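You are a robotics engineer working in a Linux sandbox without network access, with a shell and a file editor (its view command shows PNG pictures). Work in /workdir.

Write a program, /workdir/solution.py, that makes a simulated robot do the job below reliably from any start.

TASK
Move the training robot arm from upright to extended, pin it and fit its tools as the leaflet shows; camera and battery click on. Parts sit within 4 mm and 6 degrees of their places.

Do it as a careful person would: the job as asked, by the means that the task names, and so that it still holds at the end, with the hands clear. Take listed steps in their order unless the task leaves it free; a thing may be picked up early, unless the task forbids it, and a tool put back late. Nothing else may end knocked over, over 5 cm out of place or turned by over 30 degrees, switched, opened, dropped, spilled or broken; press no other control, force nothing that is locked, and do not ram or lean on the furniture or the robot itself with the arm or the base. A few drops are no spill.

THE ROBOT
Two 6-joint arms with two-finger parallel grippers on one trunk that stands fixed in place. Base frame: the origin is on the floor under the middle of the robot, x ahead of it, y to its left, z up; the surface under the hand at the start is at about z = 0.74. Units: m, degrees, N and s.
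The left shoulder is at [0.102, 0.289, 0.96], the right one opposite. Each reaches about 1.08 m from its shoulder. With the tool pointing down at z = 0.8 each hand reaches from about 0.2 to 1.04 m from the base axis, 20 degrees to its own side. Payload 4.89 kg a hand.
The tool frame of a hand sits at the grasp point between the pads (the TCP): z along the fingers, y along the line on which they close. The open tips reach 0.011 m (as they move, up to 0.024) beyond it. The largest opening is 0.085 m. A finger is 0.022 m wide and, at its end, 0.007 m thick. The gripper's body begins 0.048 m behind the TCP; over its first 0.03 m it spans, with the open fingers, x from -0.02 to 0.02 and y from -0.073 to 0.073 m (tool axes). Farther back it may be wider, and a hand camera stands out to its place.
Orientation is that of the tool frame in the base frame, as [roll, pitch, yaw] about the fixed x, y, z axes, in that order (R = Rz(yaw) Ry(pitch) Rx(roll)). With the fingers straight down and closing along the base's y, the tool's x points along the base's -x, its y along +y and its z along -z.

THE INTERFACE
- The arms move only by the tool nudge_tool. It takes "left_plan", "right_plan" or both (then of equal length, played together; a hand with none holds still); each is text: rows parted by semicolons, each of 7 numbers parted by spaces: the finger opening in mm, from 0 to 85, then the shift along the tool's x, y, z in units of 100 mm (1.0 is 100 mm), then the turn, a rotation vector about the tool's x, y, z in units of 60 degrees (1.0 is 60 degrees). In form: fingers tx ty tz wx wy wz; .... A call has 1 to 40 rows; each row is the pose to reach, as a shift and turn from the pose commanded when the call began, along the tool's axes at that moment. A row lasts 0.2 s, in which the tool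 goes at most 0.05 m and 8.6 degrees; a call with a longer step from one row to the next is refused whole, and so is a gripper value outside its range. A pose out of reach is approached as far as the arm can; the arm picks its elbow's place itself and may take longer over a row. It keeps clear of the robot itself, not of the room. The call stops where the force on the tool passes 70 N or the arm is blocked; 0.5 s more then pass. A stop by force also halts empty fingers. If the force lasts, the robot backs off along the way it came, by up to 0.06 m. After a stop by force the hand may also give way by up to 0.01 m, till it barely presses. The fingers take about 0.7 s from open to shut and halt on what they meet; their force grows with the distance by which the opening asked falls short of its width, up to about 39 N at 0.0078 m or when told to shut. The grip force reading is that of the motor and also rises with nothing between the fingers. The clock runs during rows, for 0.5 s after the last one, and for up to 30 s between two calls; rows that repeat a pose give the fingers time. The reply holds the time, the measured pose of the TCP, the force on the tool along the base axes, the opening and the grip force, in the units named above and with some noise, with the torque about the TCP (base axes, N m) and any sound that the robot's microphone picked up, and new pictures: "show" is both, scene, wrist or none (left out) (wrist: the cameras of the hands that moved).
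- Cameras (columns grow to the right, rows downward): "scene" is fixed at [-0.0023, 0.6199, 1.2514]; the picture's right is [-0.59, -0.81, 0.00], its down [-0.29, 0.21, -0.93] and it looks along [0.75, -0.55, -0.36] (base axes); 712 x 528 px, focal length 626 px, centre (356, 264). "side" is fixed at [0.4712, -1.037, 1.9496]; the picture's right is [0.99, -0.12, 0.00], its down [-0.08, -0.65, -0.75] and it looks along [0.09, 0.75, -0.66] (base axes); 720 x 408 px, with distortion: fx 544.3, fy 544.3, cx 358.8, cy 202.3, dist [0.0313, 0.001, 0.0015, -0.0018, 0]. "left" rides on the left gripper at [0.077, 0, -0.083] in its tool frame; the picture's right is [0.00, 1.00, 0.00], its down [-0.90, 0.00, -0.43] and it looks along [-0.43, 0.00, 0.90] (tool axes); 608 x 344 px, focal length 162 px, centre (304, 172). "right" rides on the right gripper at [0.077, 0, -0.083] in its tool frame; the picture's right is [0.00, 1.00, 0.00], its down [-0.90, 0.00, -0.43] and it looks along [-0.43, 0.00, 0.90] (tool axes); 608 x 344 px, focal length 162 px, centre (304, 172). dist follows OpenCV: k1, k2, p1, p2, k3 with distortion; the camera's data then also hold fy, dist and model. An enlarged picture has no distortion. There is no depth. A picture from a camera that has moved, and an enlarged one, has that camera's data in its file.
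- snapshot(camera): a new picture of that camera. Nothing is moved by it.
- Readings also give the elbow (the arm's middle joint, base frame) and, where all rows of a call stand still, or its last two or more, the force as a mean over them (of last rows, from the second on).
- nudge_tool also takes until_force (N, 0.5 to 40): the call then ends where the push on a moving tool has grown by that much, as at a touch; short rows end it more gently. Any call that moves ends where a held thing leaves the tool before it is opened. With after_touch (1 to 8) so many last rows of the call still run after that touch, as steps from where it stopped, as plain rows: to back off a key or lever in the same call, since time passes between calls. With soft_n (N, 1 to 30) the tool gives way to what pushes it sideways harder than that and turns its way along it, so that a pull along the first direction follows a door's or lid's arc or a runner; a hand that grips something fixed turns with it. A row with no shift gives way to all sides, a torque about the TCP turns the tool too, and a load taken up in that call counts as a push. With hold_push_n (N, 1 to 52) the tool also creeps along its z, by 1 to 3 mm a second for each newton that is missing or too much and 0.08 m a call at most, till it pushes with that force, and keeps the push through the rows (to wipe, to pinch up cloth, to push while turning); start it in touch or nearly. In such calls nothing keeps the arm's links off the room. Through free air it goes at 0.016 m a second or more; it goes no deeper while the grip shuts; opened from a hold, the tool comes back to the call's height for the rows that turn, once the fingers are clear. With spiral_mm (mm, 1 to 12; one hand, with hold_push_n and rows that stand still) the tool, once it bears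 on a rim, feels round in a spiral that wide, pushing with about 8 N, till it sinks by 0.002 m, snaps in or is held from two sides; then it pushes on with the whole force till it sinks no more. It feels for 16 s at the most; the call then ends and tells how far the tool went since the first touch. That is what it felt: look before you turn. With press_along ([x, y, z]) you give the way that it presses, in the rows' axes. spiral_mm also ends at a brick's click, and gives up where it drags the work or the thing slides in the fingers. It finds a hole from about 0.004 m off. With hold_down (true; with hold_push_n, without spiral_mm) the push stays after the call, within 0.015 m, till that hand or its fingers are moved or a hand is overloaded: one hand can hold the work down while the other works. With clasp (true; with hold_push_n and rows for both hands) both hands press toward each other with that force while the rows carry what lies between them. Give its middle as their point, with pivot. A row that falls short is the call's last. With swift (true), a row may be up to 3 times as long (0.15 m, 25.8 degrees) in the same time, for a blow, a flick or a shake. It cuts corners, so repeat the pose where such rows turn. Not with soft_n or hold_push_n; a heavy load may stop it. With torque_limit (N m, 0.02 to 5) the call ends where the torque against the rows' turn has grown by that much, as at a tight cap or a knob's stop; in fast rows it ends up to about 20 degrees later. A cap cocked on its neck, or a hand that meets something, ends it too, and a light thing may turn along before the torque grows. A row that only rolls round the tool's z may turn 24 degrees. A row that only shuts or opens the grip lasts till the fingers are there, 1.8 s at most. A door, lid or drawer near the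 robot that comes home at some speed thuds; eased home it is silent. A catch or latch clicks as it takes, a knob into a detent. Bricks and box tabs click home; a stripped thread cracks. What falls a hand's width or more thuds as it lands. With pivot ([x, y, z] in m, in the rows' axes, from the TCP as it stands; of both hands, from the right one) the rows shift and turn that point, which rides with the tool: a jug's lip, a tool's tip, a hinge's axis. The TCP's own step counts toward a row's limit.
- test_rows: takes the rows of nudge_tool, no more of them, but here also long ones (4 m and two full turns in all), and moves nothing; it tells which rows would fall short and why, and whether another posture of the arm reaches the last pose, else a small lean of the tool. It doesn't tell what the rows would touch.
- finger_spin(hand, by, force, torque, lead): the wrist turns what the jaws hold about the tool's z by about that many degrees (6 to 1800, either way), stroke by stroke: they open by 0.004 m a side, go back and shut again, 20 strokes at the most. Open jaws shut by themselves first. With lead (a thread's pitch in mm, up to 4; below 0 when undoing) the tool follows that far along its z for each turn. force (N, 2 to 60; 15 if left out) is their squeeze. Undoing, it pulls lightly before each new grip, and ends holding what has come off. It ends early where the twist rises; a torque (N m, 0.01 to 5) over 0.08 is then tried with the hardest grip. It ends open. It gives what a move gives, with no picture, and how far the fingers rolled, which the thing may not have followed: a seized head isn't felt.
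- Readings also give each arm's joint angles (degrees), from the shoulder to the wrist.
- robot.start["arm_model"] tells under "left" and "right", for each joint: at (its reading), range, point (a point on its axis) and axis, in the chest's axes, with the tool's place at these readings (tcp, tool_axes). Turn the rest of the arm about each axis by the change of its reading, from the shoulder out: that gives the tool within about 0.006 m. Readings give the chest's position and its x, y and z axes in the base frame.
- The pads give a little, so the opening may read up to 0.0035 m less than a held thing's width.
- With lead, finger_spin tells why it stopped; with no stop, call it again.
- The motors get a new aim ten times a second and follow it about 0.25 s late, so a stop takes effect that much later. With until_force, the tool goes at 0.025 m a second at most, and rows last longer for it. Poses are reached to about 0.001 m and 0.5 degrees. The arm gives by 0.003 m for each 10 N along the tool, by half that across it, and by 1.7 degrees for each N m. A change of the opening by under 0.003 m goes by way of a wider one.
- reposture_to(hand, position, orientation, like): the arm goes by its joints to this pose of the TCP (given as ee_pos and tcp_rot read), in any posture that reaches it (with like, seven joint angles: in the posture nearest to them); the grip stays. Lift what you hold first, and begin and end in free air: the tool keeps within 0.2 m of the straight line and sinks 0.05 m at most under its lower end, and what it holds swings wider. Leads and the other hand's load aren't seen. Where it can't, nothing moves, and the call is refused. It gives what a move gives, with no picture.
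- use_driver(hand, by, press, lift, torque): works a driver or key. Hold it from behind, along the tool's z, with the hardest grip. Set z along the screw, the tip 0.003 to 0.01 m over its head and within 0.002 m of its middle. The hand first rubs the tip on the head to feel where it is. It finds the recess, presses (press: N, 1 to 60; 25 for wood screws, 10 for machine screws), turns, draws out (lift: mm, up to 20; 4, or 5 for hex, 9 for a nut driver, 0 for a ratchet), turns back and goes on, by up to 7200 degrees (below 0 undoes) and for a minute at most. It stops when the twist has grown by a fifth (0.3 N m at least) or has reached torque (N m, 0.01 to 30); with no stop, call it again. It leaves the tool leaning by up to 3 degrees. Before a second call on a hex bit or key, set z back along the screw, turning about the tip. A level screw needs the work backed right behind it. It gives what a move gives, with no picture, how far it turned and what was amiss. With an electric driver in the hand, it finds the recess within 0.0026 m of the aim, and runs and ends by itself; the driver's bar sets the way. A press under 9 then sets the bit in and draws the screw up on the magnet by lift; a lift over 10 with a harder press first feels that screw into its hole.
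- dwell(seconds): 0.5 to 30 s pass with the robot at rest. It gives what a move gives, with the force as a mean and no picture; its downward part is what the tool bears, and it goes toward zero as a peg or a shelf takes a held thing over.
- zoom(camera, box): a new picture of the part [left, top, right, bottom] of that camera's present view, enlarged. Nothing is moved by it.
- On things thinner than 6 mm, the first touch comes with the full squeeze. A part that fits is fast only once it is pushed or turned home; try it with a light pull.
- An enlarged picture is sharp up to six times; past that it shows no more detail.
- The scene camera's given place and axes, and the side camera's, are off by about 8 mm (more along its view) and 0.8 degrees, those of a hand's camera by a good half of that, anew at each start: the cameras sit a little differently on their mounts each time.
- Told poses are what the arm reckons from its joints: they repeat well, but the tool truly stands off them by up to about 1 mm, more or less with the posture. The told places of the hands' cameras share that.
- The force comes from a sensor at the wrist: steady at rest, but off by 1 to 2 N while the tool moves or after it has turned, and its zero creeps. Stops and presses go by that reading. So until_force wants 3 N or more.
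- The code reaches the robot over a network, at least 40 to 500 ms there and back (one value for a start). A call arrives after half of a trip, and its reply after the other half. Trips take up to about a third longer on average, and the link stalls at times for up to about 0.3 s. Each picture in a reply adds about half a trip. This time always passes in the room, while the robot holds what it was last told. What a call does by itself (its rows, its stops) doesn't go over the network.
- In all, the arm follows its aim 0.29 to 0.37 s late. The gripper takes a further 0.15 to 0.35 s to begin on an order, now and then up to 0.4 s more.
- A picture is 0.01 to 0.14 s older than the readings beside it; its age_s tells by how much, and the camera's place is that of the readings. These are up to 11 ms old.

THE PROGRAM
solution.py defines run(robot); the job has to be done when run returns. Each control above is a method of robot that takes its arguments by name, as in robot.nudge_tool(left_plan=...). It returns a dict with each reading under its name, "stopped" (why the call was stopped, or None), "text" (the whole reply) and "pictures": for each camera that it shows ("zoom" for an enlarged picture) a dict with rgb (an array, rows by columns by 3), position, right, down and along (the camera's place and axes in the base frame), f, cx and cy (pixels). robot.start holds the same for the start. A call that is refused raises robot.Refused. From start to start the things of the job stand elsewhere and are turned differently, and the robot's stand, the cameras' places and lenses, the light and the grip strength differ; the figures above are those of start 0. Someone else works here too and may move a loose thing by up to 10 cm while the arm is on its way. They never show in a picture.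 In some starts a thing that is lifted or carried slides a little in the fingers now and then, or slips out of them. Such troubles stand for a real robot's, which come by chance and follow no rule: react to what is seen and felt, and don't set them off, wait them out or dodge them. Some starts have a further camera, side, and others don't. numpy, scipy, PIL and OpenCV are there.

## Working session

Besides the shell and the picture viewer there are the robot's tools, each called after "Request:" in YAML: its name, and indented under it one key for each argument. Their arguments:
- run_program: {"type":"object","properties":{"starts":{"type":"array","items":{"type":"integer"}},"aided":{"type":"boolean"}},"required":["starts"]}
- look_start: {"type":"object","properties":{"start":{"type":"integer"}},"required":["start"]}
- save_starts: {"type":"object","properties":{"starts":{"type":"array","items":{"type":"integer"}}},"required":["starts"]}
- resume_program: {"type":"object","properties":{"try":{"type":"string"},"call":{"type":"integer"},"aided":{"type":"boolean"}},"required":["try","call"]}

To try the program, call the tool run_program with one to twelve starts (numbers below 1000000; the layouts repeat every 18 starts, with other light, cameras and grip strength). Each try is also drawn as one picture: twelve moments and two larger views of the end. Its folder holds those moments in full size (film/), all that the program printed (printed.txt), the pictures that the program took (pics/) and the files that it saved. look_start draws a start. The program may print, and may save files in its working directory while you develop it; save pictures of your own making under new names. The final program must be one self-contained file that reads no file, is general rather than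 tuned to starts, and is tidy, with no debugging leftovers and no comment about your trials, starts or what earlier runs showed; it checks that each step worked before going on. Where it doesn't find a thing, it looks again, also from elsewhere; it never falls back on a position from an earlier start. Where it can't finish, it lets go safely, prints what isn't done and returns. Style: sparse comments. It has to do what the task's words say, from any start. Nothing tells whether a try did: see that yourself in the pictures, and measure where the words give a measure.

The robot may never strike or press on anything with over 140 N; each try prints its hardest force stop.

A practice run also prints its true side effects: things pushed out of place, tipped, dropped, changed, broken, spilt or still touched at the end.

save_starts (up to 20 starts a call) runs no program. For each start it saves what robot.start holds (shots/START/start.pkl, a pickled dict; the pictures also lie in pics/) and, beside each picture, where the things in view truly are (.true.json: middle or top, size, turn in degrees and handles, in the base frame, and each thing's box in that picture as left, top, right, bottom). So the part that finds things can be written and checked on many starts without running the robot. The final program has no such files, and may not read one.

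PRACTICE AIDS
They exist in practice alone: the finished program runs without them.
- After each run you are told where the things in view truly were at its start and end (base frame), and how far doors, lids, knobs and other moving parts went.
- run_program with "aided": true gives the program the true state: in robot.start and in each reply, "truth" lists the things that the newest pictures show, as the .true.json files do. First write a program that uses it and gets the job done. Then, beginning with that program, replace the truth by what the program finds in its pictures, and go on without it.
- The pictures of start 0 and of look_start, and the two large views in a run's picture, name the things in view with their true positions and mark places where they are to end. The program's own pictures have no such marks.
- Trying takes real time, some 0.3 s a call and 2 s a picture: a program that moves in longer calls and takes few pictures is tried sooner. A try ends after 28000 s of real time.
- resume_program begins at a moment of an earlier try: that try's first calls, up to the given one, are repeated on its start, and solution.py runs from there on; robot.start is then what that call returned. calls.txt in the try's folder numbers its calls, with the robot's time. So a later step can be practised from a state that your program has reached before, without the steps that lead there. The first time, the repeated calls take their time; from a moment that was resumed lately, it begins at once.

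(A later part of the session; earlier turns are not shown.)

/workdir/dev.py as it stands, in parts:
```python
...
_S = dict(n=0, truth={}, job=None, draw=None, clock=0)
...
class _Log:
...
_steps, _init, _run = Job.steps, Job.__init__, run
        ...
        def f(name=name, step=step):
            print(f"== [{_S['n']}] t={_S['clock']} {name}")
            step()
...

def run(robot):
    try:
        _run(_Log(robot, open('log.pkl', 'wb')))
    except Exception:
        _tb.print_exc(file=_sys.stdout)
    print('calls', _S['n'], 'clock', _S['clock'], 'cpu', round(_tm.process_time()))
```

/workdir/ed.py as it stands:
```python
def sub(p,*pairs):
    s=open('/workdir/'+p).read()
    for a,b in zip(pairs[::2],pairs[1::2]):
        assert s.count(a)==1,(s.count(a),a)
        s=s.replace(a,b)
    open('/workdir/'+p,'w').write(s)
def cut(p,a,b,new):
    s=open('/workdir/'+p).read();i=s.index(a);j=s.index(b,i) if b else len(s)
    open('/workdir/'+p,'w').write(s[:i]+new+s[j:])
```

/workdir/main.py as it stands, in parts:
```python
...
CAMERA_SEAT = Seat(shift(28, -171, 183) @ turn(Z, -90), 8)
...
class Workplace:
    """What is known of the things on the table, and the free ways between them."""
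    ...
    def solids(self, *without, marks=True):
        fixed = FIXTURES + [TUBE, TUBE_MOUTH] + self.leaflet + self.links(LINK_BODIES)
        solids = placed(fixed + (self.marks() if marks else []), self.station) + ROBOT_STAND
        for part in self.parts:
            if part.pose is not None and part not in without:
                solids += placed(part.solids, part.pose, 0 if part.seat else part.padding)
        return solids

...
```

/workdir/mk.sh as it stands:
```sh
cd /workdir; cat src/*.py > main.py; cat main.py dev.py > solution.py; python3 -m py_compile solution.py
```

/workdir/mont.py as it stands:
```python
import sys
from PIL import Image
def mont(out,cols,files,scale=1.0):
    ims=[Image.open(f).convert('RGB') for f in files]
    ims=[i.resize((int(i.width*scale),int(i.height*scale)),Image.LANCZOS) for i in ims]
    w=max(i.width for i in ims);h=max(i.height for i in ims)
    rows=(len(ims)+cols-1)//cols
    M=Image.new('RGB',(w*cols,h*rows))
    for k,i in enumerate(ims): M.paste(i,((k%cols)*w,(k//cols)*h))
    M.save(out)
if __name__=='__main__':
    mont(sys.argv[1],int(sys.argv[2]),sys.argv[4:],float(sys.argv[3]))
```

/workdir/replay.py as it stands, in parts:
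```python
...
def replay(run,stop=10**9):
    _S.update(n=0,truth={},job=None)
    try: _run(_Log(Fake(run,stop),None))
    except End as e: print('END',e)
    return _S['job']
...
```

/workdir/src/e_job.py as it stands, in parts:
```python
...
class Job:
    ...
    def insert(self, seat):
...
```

Request:
run_program:
  starts: [1,2,3,4]
  aided: true

```text
start 1: the program ran to its end; ended at 280 s after 142 calls; force stops 0; side effects: ta camera is still touched; picture: runs/012_start1/film.png
truly, at the start (base frame, m): lock pin middle [0.547, 0.365, 0.774], turned -90.0 degrees; lock pin middle [0.547, 0.315, 0.774], turned -90.0 degrees; lock pin middle [0.547, 0.265, 0.774], turned -90.0 degrees; model nutrunner middle [0.646, -0.342, 0.816], turned -164.0 degrees; round battery middle [0.398, 0.1, 0.755], turned -146.0 degrees; vision camera middle [0.46, -0.03, 0.754], turned 52.0 degrees; forearm middle [0.588, 0.151, 1.024], turned to -0.0 degrees (shut 0.0, open 55.0); wrist ring middle [0.56, 0.158, 1.095], turned to -0.0 degrees (shut 0.0, open 75.0); upper arm middle [0.56, 0.15, 0.895], turned to -0.0 degrees (shut 0.0, open 50.0)
truly, at the end (base frame, m): lock pin middle [0.555, -0.08, 0.898], turned -90.0 degrees; lock pin middle [0.555, 0.044, 0.936], turned -90.0 degrees; lock pin middle [0.555, 0.168, 0.835], turned -90.0 degrees; model nutrunner middle [0.646, -0.342, 0.816], turned -164.0 degrees; round battery middle [0.398, 0.1, 0.755], turned -146.0 degrees; vision camera middle [0.459, -0.029, 0.763], turned 52.0 degrees; wrist ring middle [0.56, -0.091, 0.881], turned to 75.0 degrees (shut 0.0, open 75.0); forearm middle [0.588, -0.015, 0.901], turned to 55.0 degrees (shut 0.0, open 55.0); upper arm middle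 [0.56, 0.096, 0.87], turned to 50.0 degrees (shut 0.0, open 50.0)
truly, parts that move: forearm turns from 0 (shut) to 55 (open) degrees: -0 at the start, -0 to 55 on the way, 55 at the end; wrist ring turns from 0 (shut) to 75 (open) degrees: -0 at the start, -0 to 75 on the way, 75 at the end; upper arm turns from 0 (shut) to 50 (open) degrees: -0 at the start, -0 to 50 on the way, 50 at the end
[-0. -0.  0.] pin at [-13.3 215.   33.6] err [-0.5  0.8  0.6] yaw -177.5/-90.0 tilt 91.7/92
   [108] feel {'step': 5} hit=False short [0.5 0.5 0.2] F [-0.1 -0.1  0.4] gap 39.9 (0.0s)
   [112] fit aim q=0.83 d=[-0.  -0.   0.2][-0. -0.  0.] pin at [-13.5 215.   33.6] err [-0.7  0.8  0.6] yaw -179.0/-90.0 tilt 91.7/92
   [114] feel {'force': 15, 'step': 5} hit=False short [ 0.3  0.9 -0.3] F [ 0.9 -0.2  0.2] gap 17.5 (0.0s)
   [118] fit measure_grasp q=0.96 d=[-0.6  0.5 -0.5][-0.1  1.  -0.4] pin at [ -62.6 -229.3  159.3] err [-0.1  0.4  0.4] yaw -16.9/-91.0 tilt 89.0/88
   [123] feel {'force': 14} hit=True short [-8.  -0.2  0.2] F [-0.9  0.6 -0.4] gap 17.5 (0.0s)
   [127] fit insert q=1.00 d=[-0.   0.1  0. ][-0.  -0.   0.1] pin at [  -5.  -229.7  158.6] err [-0.5  0.9  0.7] yaw 94.3/-90.0 tilt 90.0/91
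== [127] t=257.2 fit the camera
   [129] fit inspect q=0.07 d=[-0.5 -1.  -0. ][-0.  0. -3.] camera at [-110.4 -180.6   14.3] err [-10.8   0.3   0.6] yaw 162.0/52.0 tilt 0.0/0
   [129] fit inspect q=0.49 d=[ 1.7 -2.9 -0. ][-0.  -0.  36.9] camera at [-108.1 -188.8   14.3] err [-8.6 -7.8  0.5] yaw -128.1/52.0 tilt 0.0/0
   [129] fit inspect q=0.93 d=[-0.1 -0.1 -0. ][ 0.  -0.  -7.8] camera at [-100.7 -179.3   14.3] err [-1.2  1.6  0.5] yaw 52.2/52.0 tilt 0.0/0
   [129] fit inspect q=0.05 d=[-1.5  0.6  0. ][0.  0.  1.4] camera at [-111.7 -180.6   14.3] err [-12.1   0.3   0.6] yaw -178.6/52.0 tilt 0.0/0
   [129] fit inspect q=0.93 d=[-1.3  0.8 -0. ][ 0.  -0.   7.2] camera at [-100.7 -179.3   14.3] err [-1.2  1.6  0.5] yaw 52.2/52.0 tilt 0.0/0
   [129] take left camera width 26 cost 4.7 open 48 coords [-48.9 601.2 777.7   0.   -0.   52.2] (0.2s)
   [135] fit aim q=1.00 d=[-0.2 -0.6 -0.1][-0.   0.   0.1] camera at [-100.9 -179.9   14.2] err [-1.4  1.   0.5] yaw 52.3/52.0 tilt 0.0/0
   [136] feel {'step': 5} hit=False short [ 0.4 -0.7 -0.4] F [-0.3 -0.1 -0.5] gap 48.5 (0.0s)
   [140] fit aim q=1.00 d=[-0.   0.3 -0. ][-0.   0.  -0.1] camera at [-100.9 -179.6   14.2] err [-1.4  1.3  0.5] yaw 52.3/52.0 tilt 0.0/0
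   [142] feel {'force': 15, 'step': 5} hit=False short [ 0.  -0.5 -0.6] F [1.1 0.2 0.5] gap 26.1 (0.0s)
Trying again: the left arm has no free way.
Trying again: the left arm has no free way.
Trying again: the left arm has no free way.
Trying again: the left arm has no free way.
Trying again: the left arm has no free way.
Stopped: too many attempts failed. Not done: fit the camera; fit the nutrunner; fit the battery; take the hands away
calls 142 clock 280.2 cpu 16

start 2: the program ran to its end; ended at 332 s after 178 calls; force stops 0; side effects: ta runner is still touched; picture: runs/012_start2/film.png
truly, at the start (base frame, m): lock pin middle [0.547, 0.215, 0.774], turned -90.0 degrees; lock pin middle [0.547, 0.165, 0.774], turned -90.0 degrees; lock pin middle [0.547, 0.115, 0.774], turned -90.0 degrees; model nutrunner middle [0.441, -0.306, 0.816], turned -153.0 degrees; round battery middle [0.347, -0.145, 0.755], turned 171.0 degrees; vision camera middle [0.374, 0.014, 0.754], turned -99.0 degrees; wrist ring middle [0.56, 0.008, 1.095], turned to -0.0 degrees (shut 0.0, open 75.0); forearm middle [0.588, 0.001, 1.024], turned to -0.0 degrees (shut 0.0, open 55.0); upper arm middle [0.56, 0.0, 0.895], turned to -0.0 degrees (shut 0.0, open 50.0); leaflet middle [0.751, 0.19, 0.873], turned -75.0 degrees
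truly, at the end (base frame, m): lock pin middle [0.554, -0.23, 0.898], turned -90.0 degrees; lock pin middle [0.554, -0.106, 0.936], turned -90.0 degrees; lock pin middle [0.554, 0.018, 0.835], turned -90.0 degrees; model nutrunner middle [0.56, -0.287, 0.986], turned -157.0 degrees; round battery middle [0.347, -0.145, 0.755], turned 171.0 degrees; vision camera middle [0.588, -0.177, 0.937], turned -90.0 degrees; wrist ring middle [0.56, -0.241, 0.881], turned to 75.0 degrees (shut 0.0, open 75.0); forearm middle [0.588, -0.165, 0.901], turned to 55.0 degrees (shut 0.0, open 55.0); upper arm middle [0.56, -0.054, 0.87], turned to 50.0 degrees (shut 0.0, open 50.0)
truly, parts that move: wrist ring turns from 0 (shut) to 75 (open) degrees: -0 at the start, -0 to 75 on the way, 75 at the end; forearm turns from 0 (shut) to 55 (open) degrees: -0 at the start, -0 to 55 on the way, 55 at the end; upper arm turns from 0 (shut) to 50 (open) degrees: -0 at the start, -0 to 50 on the way, 50 at the end
force': 20, 'step': 2} hit=True short [-0.3  0.3 16.3] F [-1.6  0.4 -0.3] gap 25.8 (0.0s)
   [155] fit insert q=0.91 d=[-0.1 -0.1  0.9][ 0.   0.  -0.1] camera at [  27.9 -176.9  197.9] err [-0.1 -1.5  1.1] yaw -90.2/-90.0 tilt 0.1/0
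== [155] t=299.7 fit the nutrunner
   [157] fit inspect q=0.90 d=[-0.6 -0.3 -0. ][ 0.  -0.  -0.8] nutrunner at [-119.5 -305.9   76.6] err [-0.8 -0.8  0.6] yaw -0.8/-153.0 tilt 0.0/0
   [157] fit inspect q=0.91 d=[-0.6 -1.2 -0. ][ 0.  -0.   1.6] nutrunner at [-119.5 -305.8   76.6] err [-0.8 -0.8  0.6] yaw 1.6/-153.0 tilt 0.0/0
   [157] fit inspect q=0.89 d=[-3.2 -0.2 -0. ][ 0.  -0.   4.8] nutrunner at [-119.5 -305.9   76.6] err [-0.7 -0.8  0.6] yaw 4.8/-153.0 tilt 0.0/0
   [157] take right nutrunner width 30 cost 0.1 open 52 coords [ 16.6 396.9 880.5   0.   -0.    1.6] (0.0s)
   [161] fit aim q=0.95 d=[ 0.3 -0.3 -0. ][ 0.  -0.   1.8] nutrunner at [-119.2 -306.2   76.6] err [-0.4 -1.1  0.5] yaw 3.4/-153.0 tilt 0.1/0
   [162] feel {'step': 5} hit=False short [-0.5  0.2 -0.1] F [-0.6 -0.2 -0.4] gap 52.1 (0.0s)
   [166] fit aim q=0.79 d=[-0.5  0.  -0. ][ 0.  -0.  -8.2] nutrunner at [-119.7 -306.1   76.5] err [-0.9 -1.1  0.5] yaw -4.8/-153.0 tilt 0.1/0
   [168] feel {'force': 15, 'step': 5} hit=False short [ 0.5 -0.9  0.2] F [ 0.2 -0.9 -2.2] gap 30.0 (0.0s)
   [170] fit measure_grasp q=0.49 d=[ 0.5 -0.4  0.6][ 0.  -0.1  0. ] nutrunner at [  -0.2 -284.5  246. ] err [-0.4 -1.1 -0. ] yaw -0.1/-157.0 tilt 0.3/1
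Trying again: the nutrunner can't be made out in the fingers.
   [172] fit measure_grasp q=0.46 d=[ 0.6 -0.4  0.5][ 0.1 -0.   0. ] nutrunner at [  -0.6 -285.7  246.8] err [-0.7 -1.3 -0.2] yaw -0.1/-157.0 tilt 0.2/0
Trying again: the nutrunner can't be made out in the fingers.
   [174] fit measure_grasp q=0.51 d=[ 0.6 -0.4  0.5][-0.  -0.1  0. ] nutrunner at [  -0.1 -285.3  246.3] err [-0.3 -0.9  0.3] yaw -0.1/-157.0 tilt 0.4/1
Trying again: the nutrunner can't be made out in the fingers.
   [176] fit measure_grasp q=0.52 d=[ 0.3 -0.4  0.3][ 0. -0.  0.] nutrunner at [  -0.7 -284.6  246.6] err [ 0.1 -1.2 -0.4] yaw -0.1/-157.0 tilt 0.3/1
Trying again: the nutrunner can't be made out in the fingers.
   [178] fit measure_grasp q=0.50 d=[ 0.4 -0.4  0.3][0.  0.1 0. ] nutrunner at [  -0.2 -285.8  246.4] err [-0.3 -0.4  0.4] yaw -0.1/-157.0 tilt 0.2/0
Trying again: the nutrunner can't be made out in the fingers.
Stopped: too many attempts failed. Not done: fit the nutrunner; fit the battery; take the hands away
calls 178 clock 332.4 cpu 14

start 3: the program ran to its end; ended at 409 s after 203 calls; force stops 0; side effects: none; picture: runs/012_start3/film.png
truly, at the start (base frame, m): lock pin middle [0.497, 0.165, 0.774], turned -90.0 degrees; lock pin middle [0.497, 0.115, 0.774], turned -90.0 degrees; lock pin middle [0.497, 0.065, 0.774], turned -90.0 degrees; model nutrunner middle [0.439, -0.203, 0.816], turned -65.0 degrees; round battery middle [0.35, -0.417, 0.755], turned 103.0 degrees; vision camera middle [0.308, -0.357, 0.754], turned -106.0 degrees; wrist ring middle [0.51, -0.042, 1.095], turned to -0.0 degrees (shut 0.0, open 75.0); forearm middle [0.538, -0.049, 1.024], turned to -0.0 degrees (shut 0.0, open 55.0); upper arm middle [0.51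, -0.05, 0.895], turned to -0.0 degrees (shut 0.0, open 50.0); leaflet middle [0.732, 0.261, 0.873], turned -96.0 degrees
truly, at the end (base frame, m): lock pin middle [0.505, -0.28, 0.898], turned -90.0 degrees; lock pin middle [0.505, -0.156, 0.936], turned -90.0 degrees; lock pin middle [0.505, -0.032, 0.835], turned -90.0 degrees; model nutrunner middle [0.51, -0.334, 0.877], turned -68.0 degrees; round battery middle [0.51, -0.334, 0.961], turned 105.0 degrees; vision camera middle [0.538, -0.227, 0.937], turned -90.0 degrees
truly, parts that move: wrist ring turns from 0 (shut) to 75 (open) degrees: -0 at the start, -0 to 75 on the way, 75 at the end; forearm turns from 0 (shut) to 55 (open) degrees: -0 at the start, -0 to 55 on the way, 55 at the end; upper arm turns from 0 (shut) to 50 (open) degrees: -0 at the start, -0 to 50 on the way, 50 at the end
.87 d=[-3.3  5.3 -0. ][ 0.  -0.1  2.8] nutrunner at [ -71.3 -152.8   76.3] err [ 0.2 -0.1  1.4] yaw 2.8/-65.0 tilt 0.1/0
   [152] take right nutrunner width 30 cost 0.1 open 52 coords [ 29.8 436.9 881.3   0.   -0.1   2.8] (0.0s)
   [156] fit aim q=0.75 d=[-0.4 -0.1 -0. ][ 0.  -0.1  0.8] nutrunner at [ -71.7 -152.9   76.3] err [-0.2 -0.1  1.4] yaw 3.6/-65.0 tilt 0.1/0
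   [157] feel {'step': 5} hit=False short [0.6 0.4 0.2] F [ 0.1  0.2 -0.5] gap 51.8 (0.0s)
   [161] fit aim q=0.60 d=[-0.  -0.1 -0. ][  0.   -0.1 -12.8] nutrunner at [ -71.7 -153.    76.3] err [-0.2 -0.3  1.4] yaw -9.2/-65.0 tilt 0.2/0
   [163] feel {'force': 15, 'step': 5} hit=False short [-0.8  0.9 -0. ] F [-0.4 -1.4 -2. ] gap 29.9 (0.0s)
   [165] fit measure_grasp q=0.62 d=[ 0.1 -0.   0.4][ 0.1 -0.5 -0. ] nutrunner at [   0.3 -285.3  246.8] err [-0.  -0.7  1.2] yaw 0.2/-68.0 tilt 0.9/0
   [170] feel {'force': 5} hit=True short [-0.  -0.   8.5] F [-0.9  0.9 -0.9] gap 29.9 (0.0s)
   [174] fit insert q=0.67 d=[0.2 0.1 1.2][-0.  -0.2  0. ] nutrunner at [   0.2 -284.7  138.2] err [ 0.3 -0.1  2.5] yaw -0.0/-68.0 tilt 0.5/0
== [174] t=356.0 fit the battery
   [176] fit inspect q=0.95 d=[-1.  -0.5 -0. ][-0.  -0.  -1.3] battery at [-160.2 -367.3   16.3] err [ 0.3 -0.5  1.9] yaw -1.3/103.0 tilt 0.0/0
   [176] take right battery width 30 cost 5.9 open 52 coords [  0.5 295.5 776.6   0.3  15.   -1.3] (1.2s)
   [182] fit aim q=0.86 d=[-0.2  0.2 -0. ][-0.  -0.  -1.3] battery at [-160.4 -367.1   16.3] err [ 0.1 -0.2  1.9] yaw -2.6/103.0 tilt 0.0/0
   [183] feel {'step': 5} hit=False short [-0.3  0.1 -0.4] F [ 0.6 -0.6  0.4] gap 51.8 (0.0s)
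   [187] fit aim q=0.85 d=[-0.1  0.2 -0. ][ 0. -0.  1.] battery at [-160.5 -366.9   16.3] err [-0.  -0.1  1.9] yaw -1.6/103.0 tilt 0.0/0
   [189] feel {'force': 15, 'step': 5} hit=False short [ 0.2 -0.2  0.3] F [-1.5  0.2 -1.2] gap 29.5 (0.0s)
   [191] fit measure_grasp q=0.91 d=[-0.5 -0.   0.9][ 0.  -0.2 -0. ] battery at [   0.7 -283.7  246.9] err [ 0.4 -0.1  0.3] yaw -0.1/105.0 tilt 0.2/0
   [195] NOTE ['heard: snap']
   [196] feel {'force': 14} hit=True short [0.4 0.1 7.7] F [0.2 0.  0.8] gap 29.5 (0.0s)
   [198] feel {'force': 20, 'step': 2} hit=True short [ 0.6 -0.  15.7] F [ 0.2 -0.1  0. ] gap 29.5 (0.0s)
   [202] fit insert q=0.85 d=[ 0.1  0.2 -0.8][-0.  0.  0.] battery at [   0.1 -284.6  219.7] err [-0.2 -1.  -0. ] yaw -0.0/105.0 tilt 0.2/0
== [202] t=402.1 take the hands away
The arm is extended and pinned, and its tools are fitted.
calls 203 clock 409.1 cpu 16

start 4: the program ran to its end; ended at 467 s after 223 calls; force stops 0; side effects: ta camera is still touched; picture: runs/012_start4/film.png
truly, at the start (base frame, m): lock pin middle [0.857, -0.27, 0.774], turned -135.0 degrees; lock pin middle [0.822, -0.305, 0.774], turned -135.0 degrees; lock pin middle [0.786, -0.341, 0.774], turned -135.0 degrees; model nutrunner middle [0.39, -0.738, 0.816], turned 66.0 degrees; round battery middle [0.666, -0.253, 0.755], turned 154.0 degrees; vision camera middle [0.51, -0.484, 0.754], turned 85.0 degrees; wrist ring middle [0.72, -0.425, 1.095], turned to -0.0 degrees (shut 0.0, open 75.0); forearm middle [0.735, -0.45, 1.024], turned to -0.0 degrees (shut 0.0, open 55.0); upper arm middle [0.714, -0.431, 0.895], turned to -0.0 degrees (shut 0.0, open 50.0)
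truly, at the end (base frame, m): lock pin middle [0.548, -0.59, 0.898], turned -135.0 degrees; lock pin middle [0.636, -0.502, 0.936], turned -135.0 degrees; lock pin middle [0.723, -0.415, 0.835], turned -135.0 degrees; model nutrunner middle [0.39, -0.738, 0.816], turned 66.0 degrees; round battery middle [0.666, -0.253, 0.755], turned 154.0 degrees; vision camera middle [0.61, -0.575, 0.962], turned -135.0 degrees; forearm middle [0.618, -0.567, 0.901], turned to 55.0 degrees (shut 0.0, open 55.0); wrist ring middle [0.544, -0.602, 0.881], turned to 75.0 degrees (shut 0.0, open 75.0); upper arm middle [0.676, -0.469, 0.87], turned to 50.0 degrees (shut 0.0, open 50.0)
truly, parts that move: wrist ring turns from 0 (shut) to 75 (open) degrees: -0 at the start, -0 to 75 on the way, 75 at the end; forearm turns from 0 (shut) to 55 (open) degrees: -0 at the start, -0 to 55 on the way, 55 at the end; upper arm turns from 0 (shut) to 50 (open) degrees: -0 at the start, -0 to 50 on the way, 50 at the end
2. ] err [-7.  -2.   7.9] yaw 42.6/81.0 tilt 90.0/0
   [193] take right camera width 26 cost 4.5 open 48 coords [ -9.3 453.9 777.1   0.   -0.  -98.9] (0.2s)
   [199] fit aim q=0.94 d=[-0.2 -0.4  0. ][-0.  0. -0.] camera at [-104.5 -186.2   14. ] err [-0.2  1.1 -0.1] yaw 81.1/81.0 tilt 0.0/0
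   [200] feel {'step': 5} hit=False short [ 0.3 -0.6 -0.6] F [0.  0.2 0. ] gap 48.5 (0.0s)
   [204] fit aim q=0.93 d=[ 0.2  0.1 -0. ][-0.  0. -0.] camera at [-104.4 -186.    14. ] err [ 0.1  1.2 -0.1] yaw 81.1/81.0 tilt 0.0/0
   [206] feel {'force': 15, 'step': 5} hit=False short [0.  0.  0.2] F [-0.1  0.2 -0.9] gap 25.9 (0.0s)
   [207] INHAND off [-0.8  0.3  3.9] tilt 1.9 gap 0.0259 36.7 tcp [ 611.9 -570.6  987.5]
   [208] INHAND off [-0.4 -0.1  3.9] tilt 1.9 gap 0.0259 36.7 tcp [ 613.9 -571.   987.5]
   [209] fit measure_grasp q=0.71 d=[1.1 0.2 1.4][-0.  -0.4  0.2] camera at [  28.3 -177.5  223.5] err [-1.2 -0.7  2.4] yaw -135.2/-135.0 tilt 0.4/2
   [210] INHAND off [-1.7  0.2  2.2] tilt 1.7 gap 0.0259 36.8 tcp [ 614.  -570.3  974.2]
   [211] INHAND off [-1.7  0.1  2.1] tilt 1.7 gap 0.0259 36.6 tcp [ 614.  -570.3  974.1]
   [212] INHAND off [-1.7  0.1  2.1] tilt 1.7 gap 0.0259 37.1 tcp [ 614.  -570.3  974.1]
   [213] INHAND off [-1.6 -0.   2.2] tilt 1.8 gap 0.0259 36.9 tcp [ 614.1 -570.3  971.2]
   [214] feel {'force': 14} hit=True short [-0.1 -0.1 18.3] F [-0.3 -0.2  0.5] gap 25.9 (0.0s)
   [215] INHAND off [-1.3 -0.3  2.2] tilt 1.8 gap 0.0259 37.1 tcp [ 614.1 -570.9  988.2]
Trying again: the camera doesn't go home.
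   [216] INHAND off [-1.7 -0.3  1.9] tilt 0.7 gap 0.0259 37.1 tcp [ 613.8 -570.   988.9]
   [217] fit measure_grasp q=0.75 d=[-0.8  0.2  0.1][-0.1 -0.3  0.2] camera at [  27.4 -176.2  224.8] err [-0.9 -0.2  1.8] yaw -135.4/-135.0 tilt 0.1/1
   [218] INHAND off [-1.1 -0.8  2. ] tilt 0.9 gap 0.0259 36.8 tcp [ 614.4 -571.   974.1]
   [219] INHAND off [-1.3 -0.8  2.1] tilt 0.9 gap 0.0259 36.8 tcp [ 613.2 -571.1  974.2]
   [220] INHAND off [-1.2 -1.   1.9] tilt 0.9 gap 0.0259 36.7 tcp [ 614.2 -570.9  974. ]
   [221] INHAND off [-1.1 -1.   2.1] tilt 0.5 gap 0.0259 36.9 tcp [ 614.1 -570.7  971.2]
   [222] feel {'force': 14} hit=True short [ 0.4  0.2 18.2] F [-0.3  0.1 -0.1] gap 25.9 (0.0s)
   [223] INHAND off [-1.2 -1.3  2.5] tilt 0.9 gap 0.0259 36.9 tcp [ 613.1 -570.7  988.6]
Trying again: the camera doesn't go home.
Stopped: too many attempts failed. Not done: fit the camera; fit the nutrunner; fit the battery; take the hands away
calls 223 clock 466.4 cpu 31
```

```bash
cd /workdir; python3 - <<'E'
from ed import *
cut('dev.py','def run(robot):',None,'''class _Tee:
    def __init__(s): s.f, s.o = open('log.txt', 'w'), _sys.stdout
    def write(s, t):
        s.f.write(t); s.f.flush()
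        if t.strip() and not t.startswith(('   [', '==')) and s.new: s.o.write(f"[{_S['n']}] {t.rstrip()}\\n")
        s.new = t.endswith('\\n')
    def flush(s): pass
    new = True


def run(robot):
    out, _sys.stdout = _sys.stdout, _Tee()
    try:
        _run(_Log(robot, open('log.pkl', 'wb')))
    except Exception:
        print(_tb.format_exc())
    print('   [] calls', _S['n'], 'clock', _S['clock'], 'cpu', round(_tm.process_time()))
    _sys.stdout = out
''')
E
sed -n '/fit the camera/,/\[193\] take/p' runs/012_start4/printed.txt | grep -v 'inspect q=0.[0-5]' | cut -c1-330; grep -h -E "measure_station|NOTE|TRUTH|INHAND|Trying" runs/012_start[123]/printed.txt | grep -v snap | cut -c1-200 | uniq | head -50
```

```text
== [144] t=312.8 fit the camera
   [146] fit inspect q=0.79 d=[ 0.8 -0.1 -0. ][ 0.  -0.  -5.3] camera at [-107.7 -181.8   14. ] err [-0.3  1.5 -0.1] yaw 84.7/85.0 tilt 0.0/0
   [146] fit inspect q=0.80 d=[-1.2  1.8 -0. ][ 0.  -0.  -5.4] camera at [-107.7 -181.8   14. ] err [-0.3  1.5 -0.1] yaw 84.6/85.0 tilt 0.0/0
   [146] take right camera width 26 cost 4.3 open 48 coords [ -8.7 454.2 777.1  -0.   -0.  -95.4] (0.1s)
   [152] fit aim q=0.90 d=[ 0.2  0.1 -0. ][-0.   0.  -0.2] camera at [-107.6 -181.5   14. ] err [-0.   1.6 -0.1] yaw 84.5/85.0 tilt 0.0/0
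   [153] feel {'step': 5} hit=False short [ 0.2  0.  -0.1] F [0.  0.1 0.3] gap 48.0 (0.0s)
   [157] fit aim q=0.92 d=[-0.1 -0.5  0. ][-0.  0.  0.] camera at [-107.4 -181.9   14. ] err [-0.1  1.2 -0.1] yaw 84.5/85.0 tilt 0.0/0
   [159] feel {'force': 15, 'step': 5} hit=False short [ 0.   0.  -0.2] F [ 0.1  0.2 -0.8] gap 25.9 (0.0s)
   [160] INHAND off [ -2.7  -1.6 211. ] tilt -0.4 gap 0.0 29.9 tcp [ 511.8 -491.1  988.2]
   [160] NOTE ['heard: thud', 'stopped in row 14 (right hand): the held thing left the tool; the commanded pose is now the measured one']
Trying again: the camera slipped out of the fingers.
   [165] fit inspect q=0.63 d=[ 1.6 -0.1 -0. ][-0.  -0.   5.7] camera at [-102.4 -190.7   22. ] err [-1.8 -3.6  7.9] yaw -60.5/81.0 tilt 90.0/0
   [165] fit inspect q=0.63 d=[ 1.6 -0.1 -0. ][-0.  -0.   5.7] camera at [-102.4 -190.7   22. ] err [-1.8 -3.6  7.9] yaw -60.5/81.0 tilt 90.0/0
   [165] fit inspect q=0.67 d=[ 1.6 -0.1 -0. ][-0.  -0.  -9.2] camera at [-102.3 -190.7   22. ] err [-1.8 -3.6  7.9] yaw -82.5/81.0 tilt 90.0/0
   [165] fit inspect q=0.67 d=[ 1.6 -0.1 -0. ][-0.  -0.  -9.2] camera at [-102.3 -190.7   22. ] err [-1.8 -3.6  7.9] yaw -82.5/81.0 tilt 90.0/0
   [165] take right camera width 26 cost 10.8 open 48 coords [ -7.7 453.  777.9 -44.4   7.2 -99.2] (0.2s)
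   [171] fit aim q=0.17 d=[-1.9 12.2 -0. ][ -0.   0. -22.] camera at [-112.3 -183.5   22. ] err [-3.7  8.5  7.9] yaw -128.3/81.0 tilt 90.0/0
Trying again: the camera has been moved.
Trying again: the camera wasn't found.
   [193] fit inspect q=0.81 d=[-1.2  2.3 -0. ][ 0.  -0.   6.1] camera at [-104.6 -185.8   14. ] err [ 0.   1.5 -0.1] yaw 81.1/81.0 tilt 0.0/0
   [193] fit inspect q=0.62 d=[-0.8  2.3  0. ][-0.  0.  4.] camera at [-104.3 -185.5   14. ] err [ 0.4  1.5 -0.1] yaw 79.0/81.0 tilt 180.0/0
   [193] fit inspect q=0.63 d=[-2.1  2.5 -0. ][ 0.  -0.   7.3] camera at [-105.1 -186.2   13. ] err [-0.5  1.5 -1.1] yaw 82.3/81.0 tilt 90.0/0
   [193] take right camera width 26 cost 4.5 open 48 coords [ -9.3 453.9 777.1   0.   -0.  -98.9] (0.2s)
Stopped: too many attempts failed. Not done: fit the camera; fit the nutrunner; fit the battery; take the hands away
calls 223 clock 466.4 cpu 31
   [6] fit measure_station q=0.89 d=[ 3.1 -4.4  0.4][ 0.  -0.   0.2] station [559.1 151.6 740.4] [0.05, -0.03, 0.24] mount [3.75, -1.18, -0.3, -0.16, -0.09, -0.51]
   [6] fit measure_station q=0.90 d=[0.  0.1 0.3][ 0.  0. -0.] station [559.1 151.7 740.6] [0.08, -0.03, 0.22] mount [3.59, -0.91, -0.44, -0.15, -0.07, -0.47]
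   [42] fit measure_station q=0.96 d=[ 0.7 -0.8 -0.1][ 0.   0.  -0.3] station [559.8 150.9 740.5] [0.1, -0.01, -0.08] mount [4.71, -2.07, -0.15, -0.3, -0.37, -0.22]
   [42] fit measure_station q=0.98 d=[-0.2  0.   0. ][0. 0. 0.] station [559.7 150.9 740.6] [0.1, 0.0, -0.04] mount [4.52, -2.02, -0.18, -0.29, -0.33, -0.25]
Trying again: the left arm has no free way.
   [5] fit measure_station q=0.82 d=[-1.4 -7.5  1.5][ 0.  -0.  -0.2] station [560.6  -1.5 741.5] [0.01, -0.03, -0.18] mount [1.78, -1.58, 10.95, -0.08, -0.05, -0.26]
   [5] fit measure_station q=0.81 d=[0.2 0.1 1.1][ 0. -0. -0.] station [560.9  -1.4 742.6] [0.02, -0.04, -0.22] mount [1.86, -0.7, 10.56, -0.11, -0.04, -0.25]
   [41] fit measure_station q=0.91 d=[-0.4  0.4 -2.1][0.1 0.  0.1] station [560.5  -1.  740.6] [0.11, -0.01, -0.08] mount [1.18, -1.47, 11.62, 0.12, 0.13, -0.21]
   [41] fit measure_station q=0.94 d=[-0.1 -0.1  0. ][ 0.   0.  -0.1] station [560.4  -1.1 740.6] [0.12, 0.02, -0.13] mount [1.11, -1.69, 11.68, 0.09, 0.13, -0.17]
   [122] INHAND off [ 1.6  1.  -0.8] tilt 0.5 gap 0.0175 19.5 tcp [ 531.2 -230.3  912.4]
Trying again: the nutrunner can't be made out in the fingers.
   [5] fit measure_station q=0.76 d=[ 3.  -7.6  1. ][ 0.1 -0.2  2.3] station [510.7 -49.7 741. ] [0.07, -0.19, 0.33] mount [-1.46, -2.74, 1.9, -0.08, -0.16, -0.13]
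   [5] fit measure_station q=0.78 d=[0.5 0.2 0.7][ 0.  -0.  -0.1] station [511.3 -49.5 741.7] [0.08, -0.23, 0.19] mount [-1.46, -1.6, 2.12, -0.0, -0.13, -0.11]
   [41] fit measure_station q=0.83 d=[ 0.  -0.9 -0.4][-0.1 -0.  -0.4] station [511.3 -50.3 741.4] [0.03, -0.24, -0.16] mount [-1.61, -1.23, 1.65, 0.12, -0.17, 0.02]
   [41] fit measure_station q=0.85 d=[-0.3  0.   0.1][-0.   0.   0.1] station [511.  -50.3 741.4] [0.02, -0.24, -0.06] mount [-1.81, -1.09, 1.61, 0.16, -0.11, -0.06]
   [62] INHAND off [-0.1 -0.4  2.7] tilt -0.9 gap 0.0176 37.5 tcp [439.6 -32.6 851. ]
   [65] INHAND off [ 0.1 -0.4  2.1] tilt 0.0 gap 0.018 37.9 tcp [481.7 -31.7 851.3]
   [87] INHAND off [ 0.5 -0.1  2. ] tilt -0.5 gap 0.018 38.1 tcp [ 437.2 -156.   957. ]
```

```bash
cd /workdir && sh mk.sh; python3 replay.py 012_start2 166 170 >/dev/null; cp pics/f_170_0.png pics/g0.png; python3 replay.py 012_start3 161 161 >/dev/null; cp pics/f_161_0.png pics/g1.png;  python3 replay.py 012_start4 165 209 >/dev/null; python3 mont.py pics/a.png 2 0.62 pics/g0.png pics/g1.png pics/f_165_0.png pics/f_209_0.png
cat > t6.py <<'E'
from replay import *
import replay as R
job=R.replay('012_start1',142);P=job.place;h=job.hand
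old=Workplace.room
S=P.solids(h.part);first=[]
def room(hand,ob,poses,balls):
    g,l=old(hand,ob,poses,balls)
    if len(poses)==2: first[:]=[g]
    elif len(poses)>6:
        need=np.minimum(np.minimum(first[0]-1,.75*first[0]),20);print(round(l),[(i,S[i].colour if i<len(S) else 'arm',g[i].round(1),first[0][i].round(1)) for i in np.flatnonzero(g<=need)])
    return g,l
Workplace.room=staticmethod(room)
try: job.insert(CAMERA_SEAT)
except Trouble as t: print(t)
E
python3 t6.py | tail -5
```

```text
40 [(np.int64(36), 'red', np.float64(11.6), np.float64(26.5))]
40 [(np.int64(36), 'red', np.float64(11.6), np.float64(26.5))]
40 [(np.int64(36), 'red', np.float64(11.6), np.float64(26.5))]
40 [(np.int64(36), 'red', np.float64(11.6), np.float64(26.5))]
the left arm has no free way
```

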